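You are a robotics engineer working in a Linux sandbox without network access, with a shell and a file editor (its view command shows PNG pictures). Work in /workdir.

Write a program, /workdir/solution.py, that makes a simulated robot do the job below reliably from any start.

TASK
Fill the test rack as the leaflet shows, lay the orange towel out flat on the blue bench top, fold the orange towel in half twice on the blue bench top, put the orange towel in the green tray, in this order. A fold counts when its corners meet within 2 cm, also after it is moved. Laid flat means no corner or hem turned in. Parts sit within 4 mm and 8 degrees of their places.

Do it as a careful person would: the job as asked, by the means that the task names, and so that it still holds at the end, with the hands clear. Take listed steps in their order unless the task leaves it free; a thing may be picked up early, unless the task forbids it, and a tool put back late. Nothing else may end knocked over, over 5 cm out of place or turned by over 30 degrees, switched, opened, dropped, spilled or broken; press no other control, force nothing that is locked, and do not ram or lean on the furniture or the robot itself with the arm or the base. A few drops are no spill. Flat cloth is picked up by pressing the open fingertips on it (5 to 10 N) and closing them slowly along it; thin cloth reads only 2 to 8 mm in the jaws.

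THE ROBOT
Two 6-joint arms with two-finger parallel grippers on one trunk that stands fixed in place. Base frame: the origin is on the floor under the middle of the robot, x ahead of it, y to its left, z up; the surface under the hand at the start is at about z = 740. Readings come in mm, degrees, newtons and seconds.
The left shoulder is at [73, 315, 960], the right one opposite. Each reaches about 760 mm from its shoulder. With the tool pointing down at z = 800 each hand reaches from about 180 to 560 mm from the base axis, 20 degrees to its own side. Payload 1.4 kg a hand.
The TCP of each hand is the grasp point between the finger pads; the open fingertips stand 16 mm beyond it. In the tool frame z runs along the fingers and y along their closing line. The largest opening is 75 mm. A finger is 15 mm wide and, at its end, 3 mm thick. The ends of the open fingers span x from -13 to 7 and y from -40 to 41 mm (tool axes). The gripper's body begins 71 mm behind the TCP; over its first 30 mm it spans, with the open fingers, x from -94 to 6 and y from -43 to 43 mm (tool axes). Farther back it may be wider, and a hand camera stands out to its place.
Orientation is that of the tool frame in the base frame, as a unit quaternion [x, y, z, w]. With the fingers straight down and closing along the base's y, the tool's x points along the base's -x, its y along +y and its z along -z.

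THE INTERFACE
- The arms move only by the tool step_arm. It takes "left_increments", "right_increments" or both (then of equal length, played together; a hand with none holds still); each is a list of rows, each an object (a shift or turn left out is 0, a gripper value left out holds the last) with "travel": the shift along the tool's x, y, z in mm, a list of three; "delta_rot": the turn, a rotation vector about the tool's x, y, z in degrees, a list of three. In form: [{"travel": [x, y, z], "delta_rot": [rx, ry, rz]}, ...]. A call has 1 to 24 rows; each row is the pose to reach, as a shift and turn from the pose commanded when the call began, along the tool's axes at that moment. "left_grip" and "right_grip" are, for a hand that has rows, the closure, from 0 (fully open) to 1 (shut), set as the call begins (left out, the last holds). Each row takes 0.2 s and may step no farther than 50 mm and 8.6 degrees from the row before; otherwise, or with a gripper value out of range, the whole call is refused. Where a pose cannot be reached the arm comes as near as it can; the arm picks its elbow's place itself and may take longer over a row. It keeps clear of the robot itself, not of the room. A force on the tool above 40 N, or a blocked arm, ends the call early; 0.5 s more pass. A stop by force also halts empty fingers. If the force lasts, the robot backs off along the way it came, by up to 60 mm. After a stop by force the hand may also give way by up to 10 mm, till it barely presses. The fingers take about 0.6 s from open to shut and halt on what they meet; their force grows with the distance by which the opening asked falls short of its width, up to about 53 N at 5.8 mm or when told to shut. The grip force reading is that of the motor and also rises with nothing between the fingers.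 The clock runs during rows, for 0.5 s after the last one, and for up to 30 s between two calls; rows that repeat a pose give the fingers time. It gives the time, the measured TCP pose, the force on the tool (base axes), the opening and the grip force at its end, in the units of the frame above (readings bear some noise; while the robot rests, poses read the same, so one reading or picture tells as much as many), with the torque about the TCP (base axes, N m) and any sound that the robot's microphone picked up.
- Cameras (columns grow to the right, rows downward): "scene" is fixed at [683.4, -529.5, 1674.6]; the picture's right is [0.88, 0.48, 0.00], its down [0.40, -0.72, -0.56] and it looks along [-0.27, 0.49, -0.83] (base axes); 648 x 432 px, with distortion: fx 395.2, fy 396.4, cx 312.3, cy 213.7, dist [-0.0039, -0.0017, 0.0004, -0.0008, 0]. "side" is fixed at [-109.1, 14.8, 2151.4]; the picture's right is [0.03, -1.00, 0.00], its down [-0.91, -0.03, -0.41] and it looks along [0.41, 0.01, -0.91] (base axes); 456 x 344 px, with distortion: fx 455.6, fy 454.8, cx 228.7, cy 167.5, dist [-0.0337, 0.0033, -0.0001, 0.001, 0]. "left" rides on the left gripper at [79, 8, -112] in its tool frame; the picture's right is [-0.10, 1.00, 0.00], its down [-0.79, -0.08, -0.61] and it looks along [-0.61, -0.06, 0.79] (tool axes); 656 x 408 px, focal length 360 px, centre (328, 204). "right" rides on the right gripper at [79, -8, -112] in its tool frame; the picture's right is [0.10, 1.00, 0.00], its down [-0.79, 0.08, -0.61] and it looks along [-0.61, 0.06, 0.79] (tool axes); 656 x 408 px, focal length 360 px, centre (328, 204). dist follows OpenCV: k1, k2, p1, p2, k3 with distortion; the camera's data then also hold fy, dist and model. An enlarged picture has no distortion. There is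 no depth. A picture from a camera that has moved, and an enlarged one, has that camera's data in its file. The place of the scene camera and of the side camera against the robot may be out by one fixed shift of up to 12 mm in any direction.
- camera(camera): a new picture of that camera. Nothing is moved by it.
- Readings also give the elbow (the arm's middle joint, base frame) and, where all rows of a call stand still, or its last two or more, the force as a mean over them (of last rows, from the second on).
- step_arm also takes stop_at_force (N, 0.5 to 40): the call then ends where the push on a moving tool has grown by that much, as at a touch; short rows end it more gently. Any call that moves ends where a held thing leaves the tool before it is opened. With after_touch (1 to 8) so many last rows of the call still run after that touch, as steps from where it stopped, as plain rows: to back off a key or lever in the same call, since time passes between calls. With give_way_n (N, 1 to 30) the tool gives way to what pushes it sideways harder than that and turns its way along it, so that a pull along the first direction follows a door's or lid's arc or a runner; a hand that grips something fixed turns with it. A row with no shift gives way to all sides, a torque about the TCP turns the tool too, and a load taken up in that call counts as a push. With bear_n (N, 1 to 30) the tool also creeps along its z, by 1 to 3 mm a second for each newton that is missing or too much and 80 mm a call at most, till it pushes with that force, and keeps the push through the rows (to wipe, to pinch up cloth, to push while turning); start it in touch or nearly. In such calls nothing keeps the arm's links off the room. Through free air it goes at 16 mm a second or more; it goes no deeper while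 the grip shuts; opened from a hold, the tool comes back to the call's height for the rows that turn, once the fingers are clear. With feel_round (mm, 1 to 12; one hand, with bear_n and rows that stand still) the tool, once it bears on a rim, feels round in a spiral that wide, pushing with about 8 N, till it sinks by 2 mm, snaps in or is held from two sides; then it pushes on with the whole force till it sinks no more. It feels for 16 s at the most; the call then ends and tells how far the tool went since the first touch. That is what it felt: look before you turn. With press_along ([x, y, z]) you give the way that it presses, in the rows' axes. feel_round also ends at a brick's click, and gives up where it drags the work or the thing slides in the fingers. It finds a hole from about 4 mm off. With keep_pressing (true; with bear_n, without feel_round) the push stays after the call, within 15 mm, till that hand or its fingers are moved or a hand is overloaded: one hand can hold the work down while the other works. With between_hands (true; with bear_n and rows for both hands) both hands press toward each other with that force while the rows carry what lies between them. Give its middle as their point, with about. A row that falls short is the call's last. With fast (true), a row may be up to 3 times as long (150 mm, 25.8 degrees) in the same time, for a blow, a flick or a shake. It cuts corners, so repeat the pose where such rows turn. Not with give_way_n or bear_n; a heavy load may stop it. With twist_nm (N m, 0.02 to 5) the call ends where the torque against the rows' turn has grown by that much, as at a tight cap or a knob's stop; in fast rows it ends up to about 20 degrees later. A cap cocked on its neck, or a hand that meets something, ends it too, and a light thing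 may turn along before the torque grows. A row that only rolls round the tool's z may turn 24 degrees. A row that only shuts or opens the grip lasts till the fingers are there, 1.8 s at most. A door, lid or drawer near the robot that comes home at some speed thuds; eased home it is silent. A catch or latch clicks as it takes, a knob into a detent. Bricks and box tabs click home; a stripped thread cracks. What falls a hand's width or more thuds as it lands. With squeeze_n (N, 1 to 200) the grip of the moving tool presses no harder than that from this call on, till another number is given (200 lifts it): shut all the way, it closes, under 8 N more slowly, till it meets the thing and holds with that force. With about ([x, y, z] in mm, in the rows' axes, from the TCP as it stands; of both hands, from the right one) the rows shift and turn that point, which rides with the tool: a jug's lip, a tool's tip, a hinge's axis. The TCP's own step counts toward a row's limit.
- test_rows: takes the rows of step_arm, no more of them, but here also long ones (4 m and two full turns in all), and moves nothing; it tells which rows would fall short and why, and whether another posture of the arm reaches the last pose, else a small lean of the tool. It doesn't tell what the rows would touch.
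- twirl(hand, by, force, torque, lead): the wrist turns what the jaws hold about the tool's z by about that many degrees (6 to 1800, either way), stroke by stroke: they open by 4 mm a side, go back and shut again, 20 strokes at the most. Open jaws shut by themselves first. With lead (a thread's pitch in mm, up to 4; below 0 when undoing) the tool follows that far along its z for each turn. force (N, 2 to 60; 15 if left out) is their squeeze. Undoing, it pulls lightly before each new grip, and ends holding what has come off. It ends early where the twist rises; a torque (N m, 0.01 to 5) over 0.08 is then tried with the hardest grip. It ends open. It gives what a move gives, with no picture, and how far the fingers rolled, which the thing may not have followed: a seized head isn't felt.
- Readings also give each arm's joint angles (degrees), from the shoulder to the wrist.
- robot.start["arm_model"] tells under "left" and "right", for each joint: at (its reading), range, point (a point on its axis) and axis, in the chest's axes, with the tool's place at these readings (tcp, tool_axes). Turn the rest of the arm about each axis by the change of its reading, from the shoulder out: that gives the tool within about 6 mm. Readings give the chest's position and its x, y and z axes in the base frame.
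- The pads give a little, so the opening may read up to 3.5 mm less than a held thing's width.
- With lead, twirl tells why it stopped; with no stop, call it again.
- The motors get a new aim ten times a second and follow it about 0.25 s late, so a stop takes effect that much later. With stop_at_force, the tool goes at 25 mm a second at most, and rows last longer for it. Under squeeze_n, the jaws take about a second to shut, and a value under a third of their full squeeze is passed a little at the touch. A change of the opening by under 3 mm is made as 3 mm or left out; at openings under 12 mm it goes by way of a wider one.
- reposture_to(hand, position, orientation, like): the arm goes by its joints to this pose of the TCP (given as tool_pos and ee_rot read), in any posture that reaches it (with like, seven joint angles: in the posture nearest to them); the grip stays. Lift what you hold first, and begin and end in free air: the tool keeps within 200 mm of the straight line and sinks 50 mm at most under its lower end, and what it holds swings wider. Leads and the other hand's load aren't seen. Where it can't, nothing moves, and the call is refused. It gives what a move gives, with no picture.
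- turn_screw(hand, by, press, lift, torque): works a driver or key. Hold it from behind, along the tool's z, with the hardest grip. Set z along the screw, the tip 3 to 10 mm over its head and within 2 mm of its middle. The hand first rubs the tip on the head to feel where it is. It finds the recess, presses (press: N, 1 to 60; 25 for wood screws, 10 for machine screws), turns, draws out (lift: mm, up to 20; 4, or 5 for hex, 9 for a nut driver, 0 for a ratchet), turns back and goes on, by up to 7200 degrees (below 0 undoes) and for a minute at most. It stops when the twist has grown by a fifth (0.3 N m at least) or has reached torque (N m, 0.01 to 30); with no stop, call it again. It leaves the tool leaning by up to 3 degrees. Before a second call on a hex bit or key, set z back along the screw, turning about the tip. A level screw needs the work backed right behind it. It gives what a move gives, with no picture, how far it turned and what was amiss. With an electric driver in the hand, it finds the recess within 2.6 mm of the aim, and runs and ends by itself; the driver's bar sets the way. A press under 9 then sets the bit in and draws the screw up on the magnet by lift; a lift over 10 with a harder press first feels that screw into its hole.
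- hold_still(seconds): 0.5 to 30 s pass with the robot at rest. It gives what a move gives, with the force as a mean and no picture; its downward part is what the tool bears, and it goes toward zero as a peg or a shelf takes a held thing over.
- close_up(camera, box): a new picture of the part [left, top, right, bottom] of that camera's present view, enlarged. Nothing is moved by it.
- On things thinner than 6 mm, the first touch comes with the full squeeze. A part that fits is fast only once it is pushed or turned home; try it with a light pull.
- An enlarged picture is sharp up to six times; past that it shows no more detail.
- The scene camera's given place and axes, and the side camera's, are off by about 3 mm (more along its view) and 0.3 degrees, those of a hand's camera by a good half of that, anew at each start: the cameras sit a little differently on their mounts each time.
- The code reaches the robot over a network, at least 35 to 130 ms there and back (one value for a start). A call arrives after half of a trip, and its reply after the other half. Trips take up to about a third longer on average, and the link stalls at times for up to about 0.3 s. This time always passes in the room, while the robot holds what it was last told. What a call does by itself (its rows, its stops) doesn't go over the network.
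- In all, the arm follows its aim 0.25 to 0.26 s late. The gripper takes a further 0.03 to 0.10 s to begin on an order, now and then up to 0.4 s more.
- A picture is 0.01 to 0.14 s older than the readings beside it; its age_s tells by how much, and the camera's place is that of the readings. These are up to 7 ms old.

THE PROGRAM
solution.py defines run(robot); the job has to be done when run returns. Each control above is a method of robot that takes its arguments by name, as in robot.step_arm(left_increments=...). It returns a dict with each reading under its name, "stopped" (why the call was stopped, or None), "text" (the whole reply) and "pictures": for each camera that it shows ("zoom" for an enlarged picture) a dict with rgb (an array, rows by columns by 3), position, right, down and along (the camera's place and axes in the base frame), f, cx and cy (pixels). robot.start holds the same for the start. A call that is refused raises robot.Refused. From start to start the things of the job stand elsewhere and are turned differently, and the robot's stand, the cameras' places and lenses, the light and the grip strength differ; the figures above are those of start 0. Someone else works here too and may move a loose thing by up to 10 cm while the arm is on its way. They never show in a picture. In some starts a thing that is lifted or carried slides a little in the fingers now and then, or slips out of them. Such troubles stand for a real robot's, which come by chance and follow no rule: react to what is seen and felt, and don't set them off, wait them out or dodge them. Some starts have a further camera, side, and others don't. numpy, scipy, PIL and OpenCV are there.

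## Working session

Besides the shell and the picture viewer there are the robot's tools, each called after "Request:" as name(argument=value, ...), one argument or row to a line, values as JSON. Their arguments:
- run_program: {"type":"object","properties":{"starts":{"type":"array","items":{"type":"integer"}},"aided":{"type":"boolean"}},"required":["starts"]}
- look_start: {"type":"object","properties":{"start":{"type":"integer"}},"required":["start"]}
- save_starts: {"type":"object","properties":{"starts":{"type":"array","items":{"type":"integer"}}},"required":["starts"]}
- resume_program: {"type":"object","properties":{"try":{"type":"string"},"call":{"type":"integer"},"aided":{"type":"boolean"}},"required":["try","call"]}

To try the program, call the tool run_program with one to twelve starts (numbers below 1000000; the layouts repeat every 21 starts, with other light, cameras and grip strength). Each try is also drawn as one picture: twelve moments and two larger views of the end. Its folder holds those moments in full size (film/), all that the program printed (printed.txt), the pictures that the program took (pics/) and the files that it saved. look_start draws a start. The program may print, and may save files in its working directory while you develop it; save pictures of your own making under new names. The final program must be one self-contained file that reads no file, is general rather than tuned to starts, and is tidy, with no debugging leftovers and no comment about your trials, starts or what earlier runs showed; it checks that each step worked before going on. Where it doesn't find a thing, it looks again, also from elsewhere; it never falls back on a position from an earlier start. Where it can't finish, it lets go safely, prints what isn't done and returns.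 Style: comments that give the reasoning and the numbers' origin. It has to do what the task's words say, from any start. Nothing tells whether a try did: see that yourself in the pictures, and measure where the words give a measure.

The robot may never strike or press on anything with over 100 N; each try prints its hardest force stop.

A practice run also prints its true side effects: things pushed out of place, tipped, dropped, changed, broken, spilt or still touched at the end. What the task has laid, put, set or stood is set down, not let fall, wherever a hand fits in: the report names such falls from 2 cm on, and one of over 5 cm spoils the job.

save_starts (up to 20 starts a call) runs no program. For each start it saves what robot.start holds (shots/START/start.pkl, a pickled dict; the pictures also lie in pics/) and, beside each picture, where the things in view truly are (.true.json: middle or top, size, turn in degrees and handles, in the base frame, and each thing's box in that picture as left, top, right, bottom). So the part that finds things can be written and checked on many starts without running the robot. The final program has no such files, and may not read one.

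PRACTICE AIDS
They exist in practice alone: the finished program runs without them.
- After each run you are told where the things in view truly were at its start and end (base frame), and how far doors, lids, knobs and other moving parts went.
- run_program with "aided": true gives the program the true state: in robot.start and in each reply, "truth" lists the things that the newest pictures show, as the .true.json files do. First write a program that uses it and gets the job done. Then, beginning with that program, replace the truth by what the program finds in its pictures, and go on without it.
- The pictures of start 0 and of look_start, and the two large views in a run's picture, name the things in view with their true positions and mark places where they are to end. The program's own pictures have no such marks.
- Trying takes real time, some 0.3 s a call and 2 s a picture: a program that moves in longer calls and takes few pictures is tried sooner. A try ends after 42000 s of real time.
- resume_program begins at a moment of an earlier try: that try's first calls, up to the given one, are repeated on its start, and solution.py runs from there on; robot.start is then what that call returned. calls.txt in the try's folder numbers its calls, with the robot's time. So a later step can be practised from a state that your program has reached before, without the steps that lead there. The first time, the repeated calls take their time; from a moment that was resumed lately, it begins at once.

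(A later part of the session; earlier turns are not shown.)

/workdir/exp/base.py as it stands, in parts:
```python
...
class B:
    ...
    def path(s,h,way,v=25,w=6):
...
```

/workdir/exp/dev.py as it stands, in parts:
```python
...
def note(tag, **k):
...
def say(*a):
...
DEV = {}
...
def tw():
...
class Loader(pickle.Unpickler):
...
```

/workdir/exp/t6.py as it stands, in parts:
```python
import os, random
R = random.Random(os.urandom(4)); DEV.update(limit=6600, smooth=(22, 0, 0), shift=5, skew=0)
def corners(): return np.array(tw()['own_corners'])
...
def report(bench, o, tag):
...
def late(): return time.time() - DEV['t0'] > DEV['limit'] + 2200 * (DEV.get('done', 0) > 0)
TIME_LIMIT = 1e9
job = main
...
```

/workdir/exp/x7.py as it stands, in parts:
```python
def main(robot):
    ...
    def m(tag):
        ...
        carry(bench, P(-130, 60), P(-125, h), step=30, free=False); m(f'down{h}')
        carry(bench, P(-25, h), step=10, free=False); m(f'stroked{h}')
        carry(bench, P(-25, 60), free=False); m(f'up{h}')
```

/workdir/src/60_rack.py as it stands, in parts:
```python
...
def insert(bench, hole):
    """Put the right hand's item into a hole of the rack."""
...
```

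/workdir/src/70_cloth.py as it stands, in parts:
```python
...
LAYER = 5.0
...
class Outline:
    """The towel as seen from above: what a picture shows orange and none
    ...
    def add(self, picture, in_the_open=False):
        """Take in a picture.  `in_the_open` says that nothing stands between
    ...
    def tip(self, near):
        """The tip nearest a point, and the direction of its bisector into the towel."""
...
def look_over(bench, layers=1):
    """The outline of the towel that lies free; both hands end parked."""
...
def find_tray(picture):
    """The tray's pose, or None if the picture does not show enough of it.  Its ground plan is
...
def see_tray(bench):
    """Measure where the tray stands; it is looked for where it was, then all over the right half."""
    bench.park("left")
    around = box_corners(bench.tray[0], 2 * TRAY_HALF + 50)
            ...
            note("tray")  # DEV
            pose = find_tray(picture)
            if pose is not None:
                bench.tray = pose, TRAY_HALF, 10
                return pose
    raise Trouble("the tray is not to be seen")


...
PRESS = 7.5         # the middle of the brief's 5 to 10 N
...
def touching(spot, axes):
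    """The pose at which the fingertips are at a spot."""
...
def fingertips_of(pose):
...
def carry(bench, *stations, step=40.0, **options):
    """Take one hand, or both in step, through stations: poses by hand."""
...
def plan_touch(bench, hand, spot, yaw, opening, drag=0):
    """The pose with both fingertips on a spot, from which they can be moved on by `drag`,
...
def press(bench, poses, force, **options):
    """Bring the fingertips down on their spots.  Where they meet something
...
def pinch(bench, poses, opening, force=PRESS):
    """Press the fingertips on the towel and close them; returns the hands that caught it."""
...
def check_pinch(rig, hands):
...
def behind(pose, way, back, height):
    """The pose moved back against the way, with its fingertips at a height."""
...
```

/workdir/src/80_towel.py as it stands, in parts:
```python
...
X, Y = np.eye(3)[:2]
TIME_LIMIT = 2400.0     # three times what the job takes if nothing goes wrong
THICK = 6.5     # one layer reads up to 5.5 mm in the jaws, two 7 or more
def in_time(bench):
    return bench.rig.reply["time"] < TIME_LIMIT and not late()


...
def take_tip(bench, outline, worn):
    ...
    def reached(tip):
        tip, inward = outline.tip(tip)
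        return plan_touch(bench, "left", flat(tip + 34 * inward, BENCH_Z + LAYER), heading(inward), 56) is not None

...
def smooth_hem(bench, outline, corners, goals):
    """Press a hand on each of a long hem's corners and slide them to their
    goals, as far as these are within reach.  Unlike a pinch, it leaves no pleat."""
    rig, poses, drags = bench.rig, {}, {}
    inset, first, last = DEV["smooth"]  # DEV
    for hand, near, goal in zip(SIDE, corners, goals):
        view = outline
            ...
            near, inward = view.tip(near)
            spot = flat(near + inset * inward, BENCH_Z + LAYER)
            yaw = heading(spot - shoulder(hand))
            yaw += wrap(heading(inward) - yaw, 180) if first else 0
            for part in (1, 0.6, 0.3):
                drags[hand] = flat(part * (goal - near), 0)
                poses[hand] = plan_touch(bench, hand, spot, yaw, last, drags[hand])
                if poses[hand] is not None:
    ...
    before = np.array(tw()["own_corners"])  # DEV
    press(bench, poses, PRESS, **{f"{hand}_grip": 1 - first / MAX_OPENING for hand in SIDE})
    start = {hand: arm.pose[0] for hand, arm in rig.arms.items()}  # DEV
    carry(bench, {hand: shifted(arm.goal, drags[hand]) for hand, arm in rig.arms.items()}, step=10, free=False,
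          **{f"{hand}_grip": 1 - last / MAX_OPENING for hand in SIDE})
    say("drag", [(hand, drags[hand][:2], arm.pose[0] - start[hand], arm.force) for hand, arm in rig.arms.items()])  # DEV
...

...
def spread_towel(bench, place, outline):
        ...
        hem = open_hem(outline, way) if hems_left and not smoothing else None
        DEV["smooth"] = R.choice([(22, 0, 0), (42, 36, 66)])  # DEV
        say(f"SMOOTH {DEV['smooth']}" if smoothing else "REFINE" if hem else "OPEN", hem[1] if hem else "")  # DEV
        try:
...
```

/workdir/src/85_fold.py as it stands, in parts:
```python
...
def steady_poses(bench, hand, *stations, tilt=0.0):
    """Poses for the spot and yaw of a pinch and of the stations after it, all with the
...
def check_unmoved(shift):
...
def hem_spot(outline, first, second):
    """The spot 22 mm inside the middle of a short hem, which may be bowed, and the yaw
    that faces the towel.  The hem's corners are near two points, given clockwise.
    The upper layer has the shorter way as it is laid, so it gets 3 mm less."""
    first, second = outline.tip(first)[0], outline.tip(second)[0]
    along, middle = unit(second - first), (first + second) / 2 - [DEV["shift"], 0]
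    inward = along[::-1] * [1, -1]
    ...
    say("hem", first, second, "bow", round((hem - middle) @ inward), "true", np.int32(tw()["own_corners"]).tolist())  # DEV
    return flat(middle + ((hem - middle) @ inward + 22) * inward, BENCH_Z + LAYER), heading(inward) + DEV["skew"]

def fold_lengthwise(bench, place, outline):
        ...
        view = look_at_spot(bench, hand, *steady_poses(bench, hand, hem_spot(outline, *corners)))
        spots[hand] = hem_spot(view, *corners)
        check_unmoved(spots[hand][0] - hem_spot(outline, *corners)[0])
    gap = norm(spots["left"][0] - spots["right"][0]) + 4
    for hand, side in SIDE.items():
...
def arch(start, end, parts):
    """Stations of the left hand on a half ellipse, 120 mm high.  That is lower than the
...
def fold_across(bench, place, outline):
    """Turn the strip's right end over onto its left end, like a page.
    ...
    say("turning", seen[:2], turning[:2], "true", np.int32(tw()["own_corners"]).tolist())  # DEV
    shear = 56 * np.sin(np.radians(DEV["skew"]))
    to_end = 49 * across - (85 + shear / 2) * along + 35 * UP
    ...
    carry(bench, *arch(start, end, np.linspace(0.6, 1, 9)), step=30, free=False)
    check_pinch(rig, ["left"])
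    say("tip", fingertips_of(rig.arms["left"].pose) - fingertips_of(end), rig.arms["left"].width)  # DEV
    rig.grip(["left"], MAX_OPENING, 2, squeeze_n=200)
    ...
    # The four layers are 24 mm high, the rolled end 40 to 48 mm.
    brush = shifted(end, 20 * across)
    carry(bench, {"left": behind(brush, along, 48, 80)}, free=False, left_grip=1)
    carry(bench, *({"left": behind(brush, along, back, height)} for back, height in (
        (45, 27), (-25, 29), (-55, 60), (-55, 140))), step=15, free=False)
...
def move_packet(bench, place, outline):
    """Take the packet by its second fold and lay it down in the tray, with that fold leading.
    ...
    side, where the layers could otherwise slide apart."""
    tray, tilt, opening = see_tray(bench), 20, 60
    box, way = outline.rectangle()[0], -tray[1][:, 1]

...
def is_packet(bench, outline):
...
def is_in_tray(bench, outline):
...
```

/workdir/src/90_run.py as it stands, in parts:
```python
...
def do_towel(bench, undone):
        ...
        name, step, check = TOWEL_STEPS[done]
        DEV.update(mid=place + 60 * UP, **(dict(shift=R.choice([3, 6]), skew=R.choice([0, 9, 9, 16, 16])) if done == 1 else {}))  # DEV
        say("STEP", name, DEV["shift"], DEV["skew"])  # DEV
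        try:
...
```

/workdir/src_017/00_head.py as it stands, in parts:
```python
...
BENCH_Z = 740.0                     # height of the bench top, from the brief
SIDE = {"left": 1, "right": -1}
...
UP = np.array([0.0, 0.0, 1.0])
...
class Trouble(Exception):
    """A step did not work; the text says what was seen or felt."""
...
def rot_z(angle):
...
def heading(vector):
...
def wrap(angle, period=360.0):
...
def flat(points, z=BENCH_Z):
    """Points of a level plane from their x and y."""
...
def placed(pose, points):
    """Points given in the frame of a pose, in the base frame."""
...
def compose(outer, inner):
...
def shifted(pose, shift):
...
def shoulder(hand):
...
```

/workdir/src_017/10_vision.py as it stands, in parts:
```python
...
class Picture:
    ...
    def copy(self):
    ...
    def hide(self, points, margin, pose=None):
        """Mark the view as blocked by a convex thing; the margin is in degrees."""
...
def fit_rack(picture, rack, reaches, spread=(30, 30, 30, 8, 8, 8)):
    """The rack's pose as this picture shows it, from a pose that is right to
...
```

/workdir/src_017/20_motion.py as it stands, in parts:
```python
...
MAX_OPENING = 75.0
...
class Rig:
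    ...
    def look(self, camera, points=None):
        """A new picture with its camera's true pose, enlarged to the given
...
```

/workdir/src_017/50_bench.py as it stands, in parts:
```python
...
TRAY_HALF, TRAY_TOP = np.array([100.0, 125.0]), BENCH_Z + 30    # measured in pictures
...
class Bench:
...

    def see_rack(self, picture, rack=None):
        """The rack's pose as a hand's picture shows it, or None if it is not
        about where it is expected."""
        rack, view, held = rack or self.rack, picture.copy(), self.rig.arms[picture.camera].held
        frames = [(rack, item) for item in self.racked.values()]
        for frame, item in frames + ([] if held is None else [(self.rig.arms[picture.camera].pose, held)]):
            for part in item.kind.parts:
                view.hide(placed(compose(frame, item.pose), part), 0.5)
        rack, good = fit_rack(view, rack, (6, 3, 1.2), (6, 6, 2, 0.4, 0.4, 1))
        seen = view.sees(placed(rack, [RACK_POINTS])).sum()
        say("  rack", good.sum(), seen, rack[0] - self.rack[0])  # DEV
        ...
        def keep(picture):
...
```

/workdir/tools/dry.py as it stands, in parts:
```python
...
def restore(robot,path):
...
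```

```bash
cd /workdir; cp -r src src_034; python3 - <<'EOF'
import re
def sub(f,a,b):
    s=open(f).read(); assert s.count(a)==1,(f,a,s.count(a)); open(f,'w').write(s.replace(a,b))
f='src/50_bench.py'
sub(f,'''    def see_rack(self, picture, rack=None):
        """The rack's pose as a hand's picture shows it, or None if it is not
        about where it is expected."""
        rack, view, held = rack or self.rack, picture.copy(), self.rig.arms[picture.camera].held
        frames = [(rack, item) for item in self.racked.values()]
        for frame, item in frames + ([] if held is None else [(self.rig.arms[picture.camera].pose, held)]):
            for part in item.kind.parts:
                view.hide(placed(compose(frame, item.pose), part), 0.5)
        rack, good = fit_rack(view, rack, (6, 3, 1.2), (6, 6, 2, 0.4, 0.4, 1))
''','''    def without_items(self, picture, rack, margin):
        """A hand's picture with the racked items and the one in that hand marked as hiding the view."""
        view, arm = picture.copy(), self.rig.arms[picture.camera]
        frames = [(rack, item) for item in self.racked.values()]
        for frame, item in frames + ([] if arm.held is None else [(arm.pose, arm.held)]):
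            for part in item.kind.parts:
                view.hide(placed(compose(frame, item.pose), part), margin)
        return view

    def see_rack(self, picture, rack=None):
        """The rack's pose as a hand's picture shows it, or None if it is not
        about where it is expected."""
        view = self.without_items(picture, rack or self.rack, 0.5)
        rack, good = fit_rack(view, rack or self.rack, (6, 3, 1.2), (6, 6, 2, 0.4, 0.4, 1))
''')
f='src/70_cloth.py'
sub(f,'''    """Measure where the tray stands; it is looked for where it was, then all over the right half."""''',
'''    """Measure where the tray stands; it is looked for where it was, then all over the right
    half.  The green bottle must not be taken for a part of it.  Says whether it was found."""''')
sub(f,'''            pose = find_tray(picture)
            if pose is not None:
                bench.tray = pose, TRAY_HALF, 10
                return pose
    raise Trouble("the tray is not to be seen")
''','''            pose = find_tray(bench.without_items(picture, bench.rack, 1.5))
            if pose is not None:
                bench.tray = pose, TRAY_HALF, 10
                return True
    return False
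''')
f='src/80_towel.py'
sub(f,'''TIME_LIMIT and not late()''','''TIME_LIMIT''')
sub(f,'''    inset, first, last = DEV["smooth"]  # DEV
''','')
sub(f,'''            spot = flat(near + inset * inward, BENCH_Z + LAYER)
            yaw = heading(spot - shoulder(hand))
            yaw += wrap(heading(inward) - yaw, 180) if first else 0
''','''            spot = flat(near + 22 * inward, BENCH_Z + LAYER)
''')
sub(f,'''plan_touch(bench, hand, spot, yaw, last, drags[hand])''','''plan_touch(bench, hand, spot, heading(spot - shoulder(hand)), 0, drags[hand])''')
sub(f,'''    press(bench, poses, PRESS, **{f"{hand}_grip": 1 - first / MAX_OPENING for hand in SIDE})''','''    press(bench, poses, PRESS, left_grip=1, right_grip=1)''')
sub(f,'''step=10, free=False,
          **{f"{hand}_grip": 1 - last / MAX_OPENING for hand in SIDE})''','''step=10, free=False)''')
sub(f,'''Press a hand on each of a long hem's corners and slide them to their
    goals, as far as these are within reach.  Unlike a pinch, it leaves no pleat.''','''Press shut fingers on each of a long hem's corners and slide them to their
    goals, as far as these are within reach.  Unlike a pinch, it leaves no pleat.''')
sub(f,'''        DEV["smooth"] = R.choice([(22, 0, 0), (42, 36, 66)])  # DEV
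        say(f"SMOOTH {DEV['smooth']}" if''','''        say("SMOOTH" if''')
f='src/85_fold.py'
sub(f,'''    The upper layer has the shorter way as it is laid, so it gets 3 mm less."""''','''    The far half will be the lower layer, which has the longer way round as it is laid."""''')
sub(f,'''(first + second) / 2 - [DEV["shift"], 0]''','''(first + second) / 2 + [DEV["shift"], 0]''')
sub(f,''', heading(inward) + DEV["skew"]''',''', heading(inward)''')
sub(f,'''        spots[hand] = hem_spot(view, *corners)
        check_unmoved(spots[hand][0] - hem_spot(outline, *corners)[0])
''','''        spot, yaw = hem_spot(view, *corners)
        check_unmoved(spot - hem_spot(outline, *corners)[0])
        spots[hand] = spot, yaw + DEV["skew"]
''')
s=open(f).read()
a=s.index('    shear = 56 * np.sin'); b=s.index('    check_pinch(rig, ["left"])\n    say("tip"')
s=s[:a]+'''    shear = 0.55 * DEV["skew"]
    to_end = 70 * across - (DEV["short"] + shear / 2) * along + 34 * UP
    # The pleat in the jaws draws the strip along by about 20 mm.
    start, end = steady_poses(bench, "left", (turning + 70 * across + (34 + shear / 2) * along, yaw),
                              (lying - 20 * along + to_end, yaw))
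    if not pinch(bench, {"left": start}, 56, 9) or rig.arms["left"].width < THICK - 0.5:
        raise Trouble("the left hand does not catch both layers")
    carry(bench, *arch(start, end, np.linspace(0.05, 0.6, 11)), step=30, free=False)
    # Turned a little, the camera sees where the lying end has got to.
    top = rig.arms["left"].goal
    carry(bench, {"left": touching(fingertips_of(top), rot_z(20) @ top[1])}, free=False)
    before = lying  # DEV
    lying = flat(Outline(bench, 3).add(rig.look("left"), in_the_open=True).tip(lying[:2])[0], BENCH_Z + 2 * LAYER)
    note("top")  # DEV
    say("lying", before[:2], lying[:2], "true", np.int32(tw()["own_corners"]).tolist())  # DEV
    end = touching(lying + to_end, end[1])
    for tries_left in (2, 1, 0):
        carry(bench, *arch(start, end, np.linspace(0.6, 1, 9)), step=30, free=False)
        seen = (flat(Outline(bench, 6).add(rig.look("left"), in_the_open=True).border) - lying) @ rot_z(yaw)
        note("end")  # DEV
        miss = -seen[abs(seen[:, 0] - 70) < 10, 1].min(initial=0) - 203 - shear
        say("half", round(miss + 203 + shear), "miss", round(miss), "true", np.int32(tw()["own_corners"]).tolist())  # DEV
        if abs(miss) < 8 or not tries_left:
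            break
        carry(bench, *arch(start, end, np.linspace(1, 0.6, 7)), step=30, free=False)
        end = shifted(end, np.clip(miss, -15, 15) * along)
'''+s[b:]
s=s.replace('''    brush = shifted(end, 20 * across)
    carry(bench, {"left": behind(brush, along, 48, 80)}, free=False, left_grip=1)
    carry(bench, *({"left": behind(brush, along, back, height)}''','''    carry(bench, {"left": behind(end, along, 48, 80)}, free=False, left_grip=1)
    carry(bench, *({"left": behind(end, along, back, height)}''')
s=s.replace('''    tray, tilt, opening = see_tray(bench), 20, 60
''','''    if not see_tray(bench):
        raise Trouble("the tray is not to be seen")
    tray, tilt, opening = bench.tray[0], 20, 60
''')
open(f,'w').write(s)
f='src/90_run.py'
sub(f,'''**(dict(shift=R.choice([3, 6]), skew=R.choice([0, 9, 9, 16, 16])) if done == 1 else {}))''','''**choose(done))''')
sub(f,'''DEV["shift"], DEV["skew"])''','''DEV["shift"], DEV["skew"], DEV["short"])''')
f='exp/t6.py'
sub(f,'smooth=(22, 0, 0), shift=5, skew=0)','shift=3, skew=16, short=103)\ndef choose(done): return {}')
sub(f,'TIME_LIMIT = 1e9','def in_time(bench): return not late()')
EOF
cat > exp/x9.py <<'EOF'
def main(robot):
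    bench = restore(robot, '/workdir/runs/017_start115/cp175.pkl'); DEV['base'] = 175; cp = DEV['cp']
    DEV.update(skew=0, short=VAR, mid=cp['place'] + 60 * UP)
    o = look_over(bench, 2)
    o = fold_across(bench, cp['place'], o); report(bench, o, 'fold2'); say(is_packet(bench, o), np.int32(corners()[[0, 3, 2, 1]] - corners()[3] * [1, 1, 0]).tolist()); keep('fold2', o=o, place=cp['place'])
    o = move_packet(bench, cp['place'], o); report(bench, o, 'tray'); say(is_in_tray(bench, o), np.int32(corners()[[0, 3, 2, 1]] - corners()[3] * [1, 1, 0]).tolist())
VAR = 101
EOF
./build.sh exp/t6.py exp/x9.py; python3 - <<'EOF'
import sys; sys.path.insert(0,'/workdir/tools')
from lg import *
S=load(); c=S.Loader(open('/workdir/runs/017_start115/cp175.pkl','rb')).load(); print(c.keys(), c.get('place'))
EOF
cd tools; sed -i 's/print(.  *.,p\[.n.\],S.find_tray(picture) is not None)/print(" ",p["n"],S.find_tray(b.without_items(picture,b.rack,1.5)) is not None)/' i1.py; tail -2 i1.py; python3 i1.py 034_start127 034_start126 034_start128 034_start130; cat dry.py
```

```text
2578 solution.py
dict_keys(['bench', 'tints', 'tag', 'o', 'place']) [395.  75. 740.]
        [a.take(p['last']) for a in rig.arms.values()]; picture=rig.place_picture(S.Picture(p['cam'],p['data']))
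        print(" ",p["n"],S.find_tray(b.without_items(picture,b.rack,1.5)) is not None)
034_start127 [[630.0, -350.0, 755.0]]
     tray [ 625. -350.  740.] 0.0 [203. 249.]  273 True
     tray [ 711.  -346.8  740. ] 1.5074357986450195 [ 37.2 247.7]  275 False
     tray [ 594.4 -318.5  740. ] -1.3322219848632812 [144.  189.2]  277 False
     tray [ 624. -320.  740.] -90.0 [193. 201.]  279 False
     tray [ 724.5 -257.3  740. ] 17.35402488708496 [20.1 71.9]  281 False
     tray [ 617. -349.  740.] 0.0 [219. 247.]  284 False
     tray [ 705. -351.  740.] 0.0 [ 47. 247.]  286 False
     tray [ 591.2 -318.4  740. ] -2.2906112670898438 [139.4 187.4]  288 False
     tray [ 624. -318.  740.] -90.0 [189. 201.]  290 False
     tray [ 723.8 -258.2  740. ] 17.35402297973633 [19.6 74.4]  292 False
     tray [ 618. -349.  740.] 0.0 [217. 247.]  300 False
     tray [ 714.6 -351.8  740. ] -4.398712158203126 [ 45.5 249. ]  302 False
     tray [ 589.8 -317.6  740. ] -2.16107177734375 [136.4 185.4]  304 False
     tray [ 626.3 -318.6  740. ] -89.01223969459534 [190.1 199.4]  306 False
     tray [ 724.1 -252.5  740. ] 16.699243545532227 [16.3 59.8]  308 False
     tray [ 617. -349.  740.] 0.0 [219. 247.]  316 False
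     tray [ 716.7 -351.9  740. ] -6.581947326660156 [ 47.8 248. ]  318 False
     tray [ 591.  -317.8  740. ] -2.4540252685546875 [139.2 187.9]  320 False
     tray [ 625. -319.  740.] -90.0 [187. 199.]  322 False
     tray [ 724.3 -262.9  740. ] 16.699241638183594 [24.8 84.5]  324 False
     tray [ 617. -349.  740.] 0.0 [219. 247.]  332 False
     tray [ 706. -350.  740.] 0.0 [ 45. 245.]  334 False
     tray [ 590.4 -318.1  740. ] -2.16107177734375 [137.6 188.4]  336 False
     tray [ 625. -319.  740.] -90.0 [187. 199.]  338 False
     tray [ 724.2 -250.1  740. ] 17.102725982666016 [15.1 55.4]  340 False
     tray [ 618. -350.  740.] 0.0 [217. 249.]  348 False
     tray [ 717.8 -352.4  740. ] -6.340187072753906 [ 44.5 248.8]  350 False
     tray [ 593. -321.  740.] 0.0 [139. 187.]  352 False
     tray [ 624. -318.  740.] -90.0 [189. 201.]  354 False
     tray [ 724.1 -254.   740. ] 15.94539737701416 [17.8 63.6]  356 False
     tray [ 618. -350.  740.] 0.0 [217. 249.]  364 False
     tray [ 717.2 -352.5  740. ] -6.7098388671875 [ 46.2 248.6]  366 False
     tray [ 594. -321.  740.] 0.0 [141. 187.]  368 False
     tray [ 626.  -318.7  740. ] -89.19307059049608 [189.4 199.3]  370 False
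     tray [ 723.8 -269.4  740. ] 17.102729797363278 [27.2 99.1]  372 False
     tray [ 617. -349.  740.] 0.0 [219. 247.]  380 False
     tray [ 718.  -352.1  740. ] -6.340187072753906 [ 43.  247.7]  382 False
     tray [ 591.2 -318.9  740. ] -1.8182983398437496 [138.5 187.3]  384 False
     tray [ 625.9 -317.2  740. ] -89.30130565166473 [188.3 199.3]  386 False
     tray [ 723.9 -256.   740. ] 15.94539546966553 [18.3 67.5]  388 False
     tray [ 618. -349.  740.] 0.0 [217. 247.]  396 False
     tray [ 716.6 -352.7  740. ] -6.340187072753906 [ 46.1 249.3]  398 False
     tray [ 591.8 -319.   740. ] -1.76239013671875 [139.8 187.3]  400 False
     tray [ 624. -319.  740.] -90.0 [187. 201.]  402 False
     tray [ 724.4 -254.8  740. ] 16.699243545532227 [18.2 65.6]  404 False
     tray [ 617. -349.  740.] 0.0 [215. 247.]  412 False
     tray [ 717.6 -352.3  740. ] -6.340187072753906 [ 46.3 248.6]  414 False
     tray [ 591.1 -318.6  740. ] -1.7899093627929685 [138.5 188.2]  416 False
     tray [ 624. -318.  740.] -90.0 [189. 201.]  418 False
     tray [ 726.1 -252.8  740. ] 17.35402297973633 [17.  61.7]  420 False
     tray [ 617. -350.  740.] 0.0 [219. 245.]  428 False
     tray [ 706. -350.  740.] 0.0 [ 45. 245.]  430 False
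     tray [ 591.8 -319.   740. ] -1.7899093627929685 [139.9 187.3]  432 False
     tray [ 626.3 -318.6  740. ] -88.99491393566132 [190.1 199.4]  434 False
     tray [ 723.6 -266.2  740. ] 15.94539546966553 [24.4 91.4]  436 False
     tray [ 618. -350.  740.] 0.0 [217. 249.]  444 False
     tray [ 717.7 -351.7  740. ] -6.340187072753906 [ 44.5 247.5]  446 False
     tray [ 593.  -319.7  740. ] -1.1232986450195312 [141.1 187.2]  448 False
     tray [ 625.1 -319.7  740. ] -89.10482627153397 [191.4 201.3]  450 False
     tray [ 724.3 -256.7  740. ] 17.35402488708496 [18.9 69.4]  452 False
     tray [ 617. -349.  740.] 0.0 [219. 247.]  460 False
     tray [ 706. -350.  740.] 0.0 [ 45. 245.]  462 False
     tray [ 590.8 -317.9  740. ] -1.7899093627929685 [141.8 185.3]  464 False
     tray [ 625. -319.  740.] -90.0 [187. 199.]  466 False
     tray [ 724.  -260.2  740. ] 17.102729797363278 [21.4 78.2]  468 False
     tray [ 618. -349.  740.] 0.0 [217. 247.]  476 False
     tray [ 707. -350.  740.] 0.0 [ 43. 245.]  478 False
     tray [ 591.6 -318.5  740. ] -1.3322219848632812 [138.6 185.2]  480 False
     tray [ 624. -318.  740.] -90.0 [189. 201.]  482 False
     tray [ 724.1 -254.4  740. ] 17.650123596191406 [18.2 66.1]  484 False
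     tray [ 619. -349.  740.] 0.0 [219. 247.]  492 False
     tray [ 718.4 -351.8  740. ] -6.340187072753906 [ 43.2 247.5]  494 False
     tray [ 589.3 -319.4  740. ] -2.202598571777344 [135.7 189.6]  496 False
     tray [ 625. -318.  740.] -90.0 [189. 199.]  498 False
     tray [ 724.7 -255.1  740. ] 15.94539546966553 [18.3 66.1]  500 False
     tray [ 617. -349.  740.] 0.0 [215. 247.]  508 False
     tray [ 718.4 -352.3  740. ] -6.340187072753906 [ 44.7 247.5]  510 False
     tray [ 589.8 -318.6  740. ] -2.16107177734375 [136.4 187.4]  512 False
     tray [ 625. -317.  740.] -90.0 [187. 199.]  514 False
     tray [ 725.2 -261.7  740. ] 17.35402297973633 [21.4 79.5]  516 False
     tray [ 618. -349.  740.] 0.0 [217. 247.]  524 False
     tray [ 718.  -351.9  740. ] -6.340187072753906 [ 46.1 247.7]  526 False
     tray [ 589.5 -318.3  740. ] -2.0213623046875 [139.6 188.1]  528 False
     tray [ 625. -319.  740.] -90.0 [187. 199.]  530 False
     tray [ 725.1 -262.2  740. ] 17.35402297973633 [22.  82.6]  532 False
     tray [ 617. -350.  740.] 0.0 [215. 245.]  540 False
     tray [ 706. -351.  740.] 0.0 [ 45. 247.]  542 False
     tray [ 590.8 -319.   740. ] -1.7899093627929685 [137.8 187.3]  544 False
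     tray [ 625. -318.  740.] -90.0 [189. 199.]  546 False
     tray [ 723.7 -259.3  740. ] 17.102729797363278 [21.4 76.3]  548 False
     tray [ 616.9 -349.2  740. ] 1.1691393852233887 [217.5 248.4]  556 False
     tray [ 706. -350.  740.] 0.0 [ 45. 245.]  558 False
     tray [ 593. -320.  740.] 0.0 [139. 189.]  560 False
     tray [ 625. -317.  740.] -90.0 [187. 199.]  562 False
     tray [ 723.2 -266.9  740. ] 14.03624439239502 [24.3 90.7]  564 False
     tray [ 617. -350.  740.] 0.0 [219. 245.]  572 False
     tray [ 705. -350.  740.] 0.0 [ 47. 245.]  574 False
     tray [ 592.1 -318.8  740. ] -1.7899093627929685 [140.4 187.1]  576 False
     tray [ 624. -318.  740.] -90.0 [189. 201.]  578 False
     tray [ 725.1 -262.3  740. ] 16.699243545532227 [21.7 82.6]  580 False
     tray [ 619. -350.  740.] 0.0 [219. 249.]  588 False
     tray [ 719.3 -353.1  740. ] -6.76617431640625 [ 43.  249.5]  590 False
     tray [ 591.8 -319.   740. ] -1.7899093627929685 [139.8 187.3]  592 False
     tray [ 625. -319.  740.] -90.0 [191. 199.]  594 False
     tray [ 725.2 -258.5  740. ] 17.102729797363278 [19.7 74.4]  596 False
     tray [ 618. -349.  740.] 0.0 [217. 247.]  604 False
     tray [ 717.8 -352.   740. ] -6.340187072753906 [ 46.1 247.5]  606 False
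     tray [ 590.6 -318.4  740. ] -2.3533020019531254 [138.4 187.4]  608 False
     tray [ 624. -319.  740.] -90.0 [187. 201.]  610 False
     tray [ 723.8 -267.1  740. ] 16.699241638183594 [24.2 93.3]  612 False
     tray [ 617. -349.  740.] 0.0 [215. 247.]  620 False
     tray [ 716.6 -352.2  740. ] -6.340187072753906 [ 46.1 248.1]  622 False
     tray [ 589.8 -317.5  740. ] -2.1475906372070312 [140.4 185.3]  624 False
     tray [ 625. -318.  740.] -90.0 [189. 199.]  626 False
     tray [ 723.9 -260.9  740. ] 17.2414608001709 [22.1 80.7]  628 False
     tray [ 617. -350.  740.] 0.0 [219. 245.]  636 False
     tray [ 717.7 -351.9  740. ] -6.340187072753906 [ 44.5 247.3]  638 False
     tray [ 592.1 -318.9  740. ] -1.7899093627929685 [140.5 187.3]  640 False
     tray [ 625. -318.  740.] -90.0 [189. 199.]  642 False
     tray [ 724.9 -263.9  740. ] 17.35402488708496 [23.3 87. ]  644 False
     tray [ 617. -349.  740.] 0.0 [215. 247.]  652 False
     tray [ 719.2 -352.3  740. ] -6.581947326660156 [ 44.5 247.7]  654 False
     tray [ 592.9 -318.5  740. ] -2.16107177734375 [142.1 187.4]  656 False
     tray [ 625. -318.  740.] -90.0 [189. 199.]  658 False
     tray [ 724.9 -270.2  740. ] 17.650123596191406 [ 27.6 101.6]  660 False
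     tray [ 617. -350.  740.] 0.0 [219. 249.]  668 False
     tray [ 719.2 -351.8  740. ] -6.340187072753906 [ 41.4 247.3]  670 False
     tray [ 591.1 -318.   740. ] -1.7899093627929685 [138.4 185.3]  672 False
     tray [ 625.9 -319.2  740. ] -89.34893959760666 [192.3 199.2]  674 False
     tray [ 725.2 -256.8  740. ] 17.35402488708496 [18.8 70. ]  676 False
     tray [ 617. -349.  740.] 0.0 [219. 247.]  684 False
     tray [ 718.  -352.3  740. ] -6.340187072753906 [ 46.1 248.6]  686 False
     tray [ 592.1 -318.8  740. ] -1.8182983398437496 [140.5 187.2]  688 False
     tray [ 625. -319.  740.] -90.0 [187. 199.]  690 False
     tray [ 724.4 -256.3  740. ] 17.650123596191406 [20.1 70. ]  692 False
     tray [ 618. -349.  740.] 0.0 [217. 247.]  700 False
     tray [ 717.  -351.8  740. ] -6.340187072753906 [ 44.5 247.7]  702 False
     tray [ 591.6 -318.1  740. ] -2.16107177734375 [140.  187.9]  704 False
     tray [ 625. -319.  740.] -90.0 [191. 199.]  706 False
     tray [ 724.5 -251.6  740. ] 17.52556800842285 [17.  59.8]  708 False
     tray [ 617. -350.  740.] 0.0 [219. 245.]  716 False
     tray [ 703. -350.  740.] 0.0 [ 51. 245.]  718 False
     tray [ 591.8 -318.5  740. ] -2.16107177734375 [140.4 187.4]  720 False
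     tray [ 626. -318.  740.] -90.0 [189. 201.]  722 False
     tray [ 723.2 -265.9  740. ] 14.03624439239502 [23.8 88.8]  724 False
     tray [ 617. -350.  740.] 0.0 [215. 249.]  732 False
     tray [ 717.3 -352.2  740. ] -6.8427734375 [ 47.9 247.8]  734 False
     tray [ 589. -319.  740.] -1.7899093627929685 [137.4 187.3]  736 False
     tray [ 625. -317.  740.] -90.0 [187. 199.]  738 False
     tray [ 724.4 -259.7  740. ] 17.102729797363278 [21.4 75.1]  740 False
     tray [ 619. -349.  740.] 0.0 [219. 247.]  748 False
     tray [ 717.5 -351.7  740. ] -6.340187072753906 [ 44.5 247.5]  750 False
     tray [ 590.9 -318.9  740. ] -1.7899093627929685 [137.6 187.2]  752 False
     tray [ 625. -319.  740.] -90.0 [187. 199.]  754 False
     tray [ 723.1 -257.2  740. ] 14.03624439239502 [19.9 69.9]  756 False
     tray [ 618. -349.  740.] 0.0 [217. 247.]  764 False
     tray [ 717.1 -352.9  740. ] -6.7098388671875 [ 47.7 249.3]  766 False
     tray [ 591.8 -318.9  740. ] -1.7899093627929685 [139.8 187.3]  768 False
     tray [ 625. -318.  740.] -90.0 [185. 199.]  770 False
     tray [ 724.8 -263.   740. ] 17.102729797363278 [22.8 85.1]  772 False
     tray [ 618. -349.  740.] 0.0 [217. 247.]  780 False
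     tray [ 719.4 -351.9  740. ] -6.632514953613281 [ 44.5 247.8]  782 False
     tray [ 591.5 -318.7  740. ] -2.04541015625 [139.7 187.3]  784 False
     tray [ 625. -317.  740.] -90.0 [187. 199.]  786 False
     tray [ 724.9 -245.5  740. ] 17.52556800842285 [12.4 44.7]  788 False
     tray [ 618. -350.  740.] 0.0 [217. 249.]  796 False
     tray [ 718.2 -352.3  740. ] -6.7098388671875 [ 44.7 247.4]  798 False
     tray [ 593. -322.  740.] 0.0 [139. 189.]  800 False
     tray [ 624. -317.  740.] -90.0 [187. 201.]  802 False
     tray [ 715.7 -269.   740. ] 2.4895527362823486 [25. 88.]  804 False
     tray [ 617. -349.  740.] 0.0 [219. 247.]  812 False
     tray [ 720.5 -353.   740. ] -6.581947326660156 [ 41.8 249.3]  814 False
     tray [ 592. -321.  740.] 0.0 [137. 187.]  816 False
     tray [ 624. -317.  740.] -90.0 [187. 201.]  818 False
     tray [ 725.  -255.9  740. ] 17.102729797363278 [18.2 68.1]  820 False
     tray [ 617. -351.  740.] 0.0 [215. 247.]  828 False
     tray [ 717.1 -352.5  740. ] -6.2034454345703125 [ 46.3 249.2]  830 False
     tray [ 590.6 -319.1  740. ] -1.6846847534179688 [137.2 187.3]  832 False
     tray [ 624. -318.  740.] -90.0 [189. 201.]  834 False
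     tray [ 724.  -248.6  740. ] 15.94539546966553 [13.9 51. ]  836 False
     tray [ 618. -349.  740.] 0.0 [217. 247.]  844 False
     tray [ 716.5 -352.8  740. ] -6.7098388671875 [ 48.  249.8]  846 False
     tray [ 591.1 -318.9  740. ] -1.7899093627929685 [138.5 187.2]  848 False
     tray [ 624. -318.  740.] -90.0 [189. 201.]  850 False
     tray [ 729.5 -268.   740. ] 17.818889617919922 [27.7 97.8]  852 False
     tray [ 617. -349.  740.] 0.0 [215. 247.]  860 False
     tray [ 718.6 -352.2  740. ] -6.340187072753906 [ 44.7 248.1]  862 False
     tray [ 589.7 -319.   740. ] -1.8476104736328125 [136.1 187.4]  864 False
     tray [ 625. -319.  740.] -90.0 [191. 199.]  866 False
     tray [ 718. -254.  740.] 0.0 [17. 57.]  868 False
     tray [ 617. -349.  740.] 0.0 [219. 247.]  876 False
     tray [ 707. -350.  740.] 0.0 [ 43. 245.]  878 False
     tray [ 588.9 -319.   740. ] -1.8182983398437496 [137.7 187.2]  880 False
     tray [ 625. -317.  740.] -90.0 [187. 199.]  882 False
     tray [ 725.  -260.5  740. ] 17.52556800842285 [20.1 74.4]  884 False
     tray [ 617. -349.  740.] 0.0 [215. 247.]  892 False
     tray [ 707. -350.  740.] 0.0 [ 43. 245.]  894 False
     tray [ 589.8 -319.6  740. ] -2.16107177734375 [136.4 189.3]  896 False
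     tray [ 626. -317.  740.] -90.0 [187. 201.]  898 False
     tray [ 724.4 -245.7  740. ] 16.699243545532227 [11.9 44.7]  900 False
     tray [ 619. -350.  740.] 0.0 [219. 249.]  908 False
     tray [ 705. -350.  740.] 0.0 [ 47. 245.]  910 False
     tray [ 591.8 -318.5  740. ] -2.16107177734375 [140.4 187.4]  912 False
     tray [ 624. -319.  740.] -90.0 [191. 201.]  914 False
     tray [ 724.  -256.9  740. ] 17.102729797363278 [18.4 69.4]  916 False
     tray [ 617. -349.  740.] 0.0 [215. 247.]  924 False
     tray [ 707. -350.  740.] 0.0 [ 43. 245.]  926 False
     tray [ 591.1 -318.9  740. ] -1.7899093627929685 [138.5 187.2]  928 False
     tray [ 625. -319.  740.] -90.0 [187. 199.]  930 False
     tray [ 724.3 -260.1  740. ] 17.102729797363278 [22.  78.2]  932 False
     tray [ 619. -349.  740.] 0.0 [219. 247.]  940 False
     tray [ 705. -350.  740.] 0.0 [ 47. 245.]  942 False
     tray [ 591.2 -318.6  740. ] -1.7899093627929685 [142.3 188.1]  944 False
     tray [ 625. -318.  740.] -90.0 [185. 199.]  946 False
     tray [ 724.3 -259.1  740. ] 17.102729797363278 [21.4 76.3]  948 False
     tray [ 619. -350.  740.] 0.0 [219. 249.]  956 False
     tray [ 718.1 -352.   740. ] -6.613456726074219 [ 46.5 247.8]  958 False
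     tray [ 589.9 -318.3  740. ] -2.16107177734375 [139.4 187.8]  960 False
     tray [ 625. -319.  740.] -90.0 [187. 199.]  962 False
     tray [ 723.8 -262.   740. ] 17.102729797363278 [22.8 82.6]  964 False
     tray [ 618. -349.  740.] 0.0 [217. 247.]  972 False
     tray [ 719.4 -351.8  740. ] -6.340187072753906 [ 41.6 247.3]  974 False
     tray [ 590.8 -319.3  740. ] -1.7899093627929685 [141.9 190.6]  976 False
     tray [ 625. -318.  740.] -90.0 [189. 199.]  978 False
     tray [ 725.6 -265.3  740. ] 17.650123596191406 [25.9 91.4]  980 False
     tray [ 617. -349.  740.] 0.0 [215. 247.]  988 False
     tray [ 718.8 -351.9  740. ] -6.340187072753906 [ 41.4 247. ]  990 False
     tray [ 591.  -318.9  740. ] -1.8476104736328125 [138.7 187.2]  992 False
     tray [ 626.  -318.7  740. ] -89.23610156774521 [189.4 199.3]  994 False
     tray [ 724.4 -251.7  740. ] 17.35402297973633 [17.  59.8]  996 False
     tray [ 618. -349.  740.] 0.0 [217. 247.]  1004 False
     tray [ 718.2 -352.8  740. ] -6.581947326660156 [ 46.5 249.3]  1006 False
     tray [ 590.3 -318.9  740. ] -1.8182983398437496 [140.2 187.2]  1008 False
     tray [ 625. -318.  740.] -90.0 [189. 199.]  1010 False
     tray [ 724.2 -250.1  740. ] 17.102725982666016 [15.1 55.4]  1012 False
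     tray [ 618. -349.  740.] 0.0 [217. 247.]  1020 False
     tray [ 718.8 -352.1  740. ] -6.8427734375 [ 46.4 247.8]  1022 False
     tray [ 591.9 -319.5  740. ] -1.2730331420898438 [139.1 187.1]  1024 False
     tray [ 626.1 -318.2  740. ] -89.13194853067398 [190.4 199.5]  1026 False
     tray [ 724.2 -261.6  740. ] 16.699243545532227 [21.5 80.7]  1028 False
     tray [ 616.9 -350.   740. ] 1.1457629203796387 [217.4 248. ]  1036 False
     tray [ 717.  -352.4  740. ] -6.340187072753906 [ 48. 249.]  1038 False
     tray [ 592.1 -320.8  740. ] -1.0230331420898438 [139.1 189.1]  1040 False
     tray [ 626. -319.  740.] -90.0 [187. 201.]  1042 False
     tray [ 724.3 -259.9  740. ] 15.945394515991211 [19.7 76.3]  1044 False
     tray [ 617. -349.  740.] 0.0 [215. 247.]  1052 False
     tray [ 706. -351.  740.] 0.0 [ 45. 247.]  1054 False
     tray [ 590.1 -319.3  740. ] -2.3215255737304688 [137.5 189.3]  1056 False
     tray [ 624.9 -318.2  740. ] -89.333800137043 [190.  201.3]  1058 False
     tray [ 724.9 -262.9  740. ] 17.35402488708496 [22.7 85.1]  1060 False
     tray [ 618. -349.  740.] 0.0 [217. 247.]  1068 False
     tray [ 707. -351.  740.] 0.0 [ 43. 247.]  1070 False
     tray [ 588.2 -319.   740. ] -1.7899093627929685 [136.3 187.2]  1072 False
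     tray [ 624. -318.  740.] -90.0 [189. 201.]  1074 False
     tray [ 724.1 -254.8  740. ] 17.35402297973633 [18.2 65.5]  1076 False
     tray [ 617. -349.  740.] 0.0 [219. 247.]  1084 False
     tray [ 714.7 -350.7  740. ] -3.8140792846679688 [ 39.2 246.6]  1086 False
     tray [ 590.2 -319.9  740. ] -1.7899093627929685 [140.2 189.1]  1088 False
     tray [ 626. -319.  740.] -90.0 [191. 201.]  1090 False
     tray [ 724.6 -246.3  740. ] 17.102729797363278 [13.2 47.2]  1092 False
     tray [ 617. -350.  740.] 0.0 [219. 249.]  1100 False
     tray [ 718.1 -352.4  740. ] -6.519805908203125 [ 46.5 248.1]  1102 False
     tray [ 591.8 -318.5  740. ] -2.16107177734375 [140.4 187.4]  1104 False
     tray [ 625.1 -317.3  740. ] -89.10482627153397 [188.4 201.3]  1106 False
     tray [ 725.1 -255.7  740. ] 17.52556800842285 [18.2 68.1]  1108 False
     tray [ 617. -349.  740.] 0.0 [215. 247.]  1116 False
     tray [ 716.9 -352.   740. ] -6.740058898925781 [ 48. 248.]  1118 False
     tray [ 591.8 -319.4  740. ] -2.16107177734375 [140.4 189.2]  1120 False
     tray [ 624. -318.  740.] -90.0 [185. 201.]  1122 False
     tray [ 724.2 -263.2  740. ] 17.102729797363278 [22.8 85.1]  1124 False
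     tray [ 618. -349.  740.] 0.0 [217. 247.]  1132 False
     tray [ 718.  -351.8  740. ] -6.340187072753906 [ 42.5 247.5]  1134 False
     tray [ 591.8 -319.1  740. ] -2.1211013793945312 [140.4 190. ]  1136 False
     tray [ 624. -319.  740.] -90.0 [187. 201.]  1138 False
     tray [ 723.4 -262.9  740. ] 15.94539546966553 [23.  82.6]  1140 False
     tray [ 617. -349.  740.] 0.0 [219. 247.]  1148 False
     tray [ 706. -350.  740.] 0.0 [ 45. 245.]  1150 False
     tray [ 592.  -319.7  740. ] -1.1232986450195312 [139.1 187.2]  1152 False
     tray [ 625. -318.  740.] -90.0 [189. 199.]  1154 False
     tray [ 724.5 -255.2  740. ] 15.94539737701416 [17.8 66.1]  1156 False
     tray [ 617. -349.  740.] 0.0 [219. 247.]  1164 False
     tray [ 706. -350.  740.] 0.0 [ 45. 245.]  1166 False
     tray [ 591.8 -317.8  740. ] -1.7899093627929685 [139.7 185.6]  1168 False
     tray [ 625. -319.  740.] -90.0 [191. 199.]  1170 False
     tray [ 725.2 -264.2  740. ] 17.102729797363278 [22.6 86.4]  1172 False
     tray [ 619. -350.  740.] 0.0 [219. 249.]  1180 False
     tray [ 707. -351.  740.] 0.0 [ 43. 247.]  1182 False
     tray [ 592.5 -317.6  740. ] -2.04541015625 [141.6 185.4]  1184 False
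     tray [ 624. -320.  740.] -90.0 [189. 201.]  1186 False
     tray [ 724.2 -269.1  740. ] 15.94539546966553 [26.  97.2]  1188 False
     tray [ 618. -349.  740.] 0.0 [217. 247.]  1196 False
     tray [ 718.1 -352.5  740. ] -6.340187072753906 [ 44.5 249.3]  1198 False
     tray [ 593.8 -320.3  740. ] -1.4320983886718752 [143.1 189.2]  1200 False
     tray [ 626.1 -318.8  740. ] -89.18154448270798 [189.2 199.3]  1202 False
     tray [ 718.4 -259.   740. ] 2.7263109683990474 [19.  67.9]  1204 False
     tray [ 619. -349.  740.] 0.0 [219. 247.]  1212 False
     tray [ 706. -350.  740.] 0.0 [ 45. 245.]  1214 False
     tray [ 589.5 -319.   740. ] -2.6025543212890625 [140.  189.4]  1216 False
     tray [ 625. -317.  740.] -90.0 [187. 199.]  1218 False
     tray [ 725.1 -253.8  740. ] 17.35402297973633 [17.1 64.2]  1220 False
     tray [ 617. -349.  740.] 0.0 [219. 247.]  1228 False
     tray [ 706. -351.  740.] 0.0 [ 45. 247.]  1230 False
     tray [ 589.5 -318.1  740. ] -1.7357025146484375 [135.2 185.3]  1232 False
     tray [ 624. -318.  740.] -90.0 [189. 201.]  1234 False
     tray [ 724.8 -260.3  740. ] 17.35402297973633 [21.4 78.8]  1236 False
     tray [ 618. -349.  740.] 0.0 [217. 247.]  1244 False
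     tray [ 717.7 -352.9  740. ] -6.809051513671875 [ 48.2 249.5]  1246 False
     tray [ 592.1 -319.8  740. ] -1.8182983398437496 [140.5 189.1]  1248 False
     tray [ 624. -318.  740.] -90.0 [189. 201.]  1250 False
     tray [ 724.1 -263.5  740. ] 17.35402488708496 [24.6 87. ]  1252 False
     tray [ 618. -349.  740.] 0.0 [217. 247.]  1260 False
     tray [ 716.6 -353.2  740. ] -6.7098388671875 [ 47.7 249.1]  1262 False
     tray [ 591.2 -319.9  740. ] -1.7899093627929685 [138.5 189.4]  1264 False
     tray [ 624.8 -318.4  740. ] -89.33379995822906 [189.6 201.3]  1266 False
     tray [ 724.7 -263.9  740. ] 17.52556800842285 [22.7 87. ]  1268 False
     tray [ 618. -349.  740.] 0.0 [217. 247.]  1276 False
     tray [ 718.1 -352.1  740. ] -6.911231994628907 [ 46.2 247.8]  1278 False
     tray [ 591.8 -318.5  740. ] -2.16107177734375 [140.4 187.4]  1280 False
     tray [ 626. -317.  740.] -90.0 [187. 201.]  1282 False
     tray [ 723.8 -255.6  740. ] 17.52556800842285 [18.3 68.1]  1284 False
     tray [ 618. -350.  740.] 0.0 [217. 249.]  1292 False
     tray [ 718.1 -352.5  740. ] -6.581947326660156 [ 44.5 248.8]  1294 False
     tray [ 593. -321.  740.] 0.0 [139. 187.]  1296 False
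     tray [ 624. -320.  740.] -90.0 [189. 201.]  1298 False
     tray [ 724.5 -266.6  740. ] 15.94539546966553 [24.1 90.3]  1300 False
     tray [ 618. -349.  740.] 0.0 [217. 247.]  1308 False
     tray [ 717.7 -351.7  740. ] -6.340187072753906 [ 44.5 247.5]  1310 False
     tray [ 589.8 -318.6  740. ] -2.16107177734375 [136.4 187.3]  1312 False
     tray [ 626. -318.  740.] -90.0 [189. 201.]  1314 False
     tray [ 723.9 -247.8  740. ] 14.03624439239502 [13.6 49. ]  1316 False
     tray [ 617. -349.  740.] 0.0 [215. 247.]  1324 False
     tray [ 718.7 -352.9  740. ] -6.340187072753906 [ 44.5 249.5]  1326 False
     tray [ 591.8 -319.5  740. ] -2.16107177734375 [140.4 189.2]  1328 False
     tray [ 624. -317.  740.] -90.0 [187. 201.]  1330 False
     tray [ 724.  -265.2  740. ] 17.447187423706055 [24.6 87.7]  1332 False
     tray [ 618. -350.  740.] 0.0 [217. 245.]  1340 False
     tray [ 718.7 -352.5  740. ] -6.775650024414062 [ 48.  249.1]  1342 False
     tray [ 591.1 -318.6  740. ] -2.16107177734375 [141.8 191.2]  1344 False
     tray [ 624. -319.  740.] -90.0 [187. 201.]  1346 False
     tray [ 718. -254.  740.] 0.0 [17. 57.]  1348 False
     tray [ 617. -349.  740.] 0.0 [215. 247.]  1356 False
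     tray [ 719.5 -352.6  740. ] -6.7098388671875 [ 44.5 248.6]  1358 False
     tray [ 587.7 -318.8  740. ] -2.04541015625 [132.1 187.4]  1360 False
     tray [ 626. -318.  740.] -90.0 [189. 201.]  1362 False
     tray [ 723.5 -257.8  740. ] 15.94539737701416 [21.1 73. ]  1364 False
     tray [ 618. -351.  740.] 0.0 [217. 247.]  1372 False
     tray [ 719.9 -352.7  740. ] -6.674468994140625 [ 41.6 248.8]  1374 False
     tray [ 589.7 -319.7  740. ] -2.04541015625 [139.3 189.3]  1376 False
     tray [ 626. -318.  740.] -90.0 [189. 201.]  1378 False
     tray [ 724.4 -264.   740. ] 17.52556800842285 [23.3 87. ]  1380 False
     tray [ 618. -349.  740.] 0.0 [217. 247.]  1388 False
     tray [ 718.7 -352.5  740. ] -6.340187072753906 [ 41.4 248.8]  1390 False
     tray [ 590.8 -319.   740. ] -1.7899093627929685 [137.9 187.3]  1392 False
     tray [ 625. -318.  740.] -90.0 [189. 199.]  1394 False
     tray [ 724.2 -258.1  740. ] 17.650123596191406 [21.4 74.4]  1396 False
     tray [ 619. -349.  740.] 0.0 [219. 247.]  1404 False
     tray [ 704. -351.  740.] 0.0 [ 49. 247.]  1406 False
     tray [ 592.1 -319.8  740. ] -1.7899093627929685 [140.5 189.1]  1408 False
     tray [ 626. -318.  740.] -90.0 [189. 201.]  1410 False
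     tray [ 724.7 -261.9  740. ] 17.52556800842285 [22.7 83.2]  1412 False
     tray [ 618. -349.  740.] 0.0 [217. 247.]  1420 False
     tray [ 716.7 -353.1  740. ] -6.7098388671875 [ 48.  249.3]  1422 False
     tray [ 591.1 -318.9  740. ] -1.7899093627929685 [141.4 187.3]  1424 False
     tray [ 625. -319.  740.] -90.0 [187. 199.]  1426 False
     tray [ 723.5 -256.6  740. ] 17.52556800842285 [18.3 70. ]  1428 False
     tray [ 618. -349.  740.] 0.0 [217. 247.]  1436 False
     tray [ 706. -351.  740.] 0.0 [ 45. 247.]  1438 False
     tray [ 590.2 -319.   740. ] -1.7899093627929685 [140.4 187.3]  1440 False
     tray [ 625. -319.  740.] -90.0 [191. 199.]  1442 False
     tray [ 724.  -256.1  740. ] 17.650123596191406 [18.2 66.8]  1444 False
034_start126 [[530.0, -350.0, 755.0]]
     tray [ 526. -348.  740.] 0.0 [201. 249.]  239 True
     tray [ 528. -348.  740.] 0.0 [205. 249.]  420 True
     tray [ 532. -349.  740.] 0.0 [201. 251.]  434 True
     tray [ 529. -349.  740.] 0.0 [203. 247.]  445 True
034_start128 [[480.0, -200.0, 755.0]]
     tray [ 473. -201.  740.] 0.0 [199. 247.]  300 True
     tray [ 474. -241.  740.] -90.0 [175. 197.]  457 False
     tray [ 472. -201.  740.] 0.0 [201. 247.]  459 True
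     tray [ 474. -203.  740.] 0.0 [201. 247.]  473 True
034_start130 [[580.0, -300.0, 755.0]]
     tray [ 575. -299.  740.] 0.0 [203. 247.]  256 True
     tray [ 576. -300.  740.] 0.0 [201. 249.]  397 True
     tray [ 578.9 -299.   740. ] 0.5787256360054016 [201.5 248.8]  411 True
     tray [ 576. -300.  740.] 0.0 [201. 249.]  426 True
# dry.py LAYOUT: kinematic dry run of a resumed experiment
import sys,os; sys.path.insert(0,'/workdir/tools')
from fake import *
import pickle,traceback
S=load(); os.makedirs('/tmp/fake',exist_ok=True); f=Fake(int(sys.argv[1])%21,S); os.chdir('/tmp/fake')
if os.path.exists('say.txt'): os.remove('say.txt')
real=S.restore; T=[None]
def restore(robot,path):
    b=real(robot,path); f.p={h:a.aim for h,a in b.rig.arms.items()}; n=int(path.split('cp')[1][:-4])
    for l in open(os.path.dirname(path)+'/say.txt'):
        if ' snap ' in l: T[0]=eval(l[l.find('[['):l.find(']]')+2]) if int(l[1:].split()[0])+BASE<=n or T[0] is None else T[0]
    return b
BASE=int(sys.argv[2]) if len(sys.argv)>2 else 0
S.restore=restore; S.tw=lambda:dict(own_corners=T[0],lies_open=0); S.holds_cloth=lambda a:True; S.keep=lambda *a,**k:0
S.run(f); print(''.join(l[:150].rstrip()+'\n' for l in open('say.txt') if 'press' not in l or 'File' in l)[-2500:], f.t)
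```

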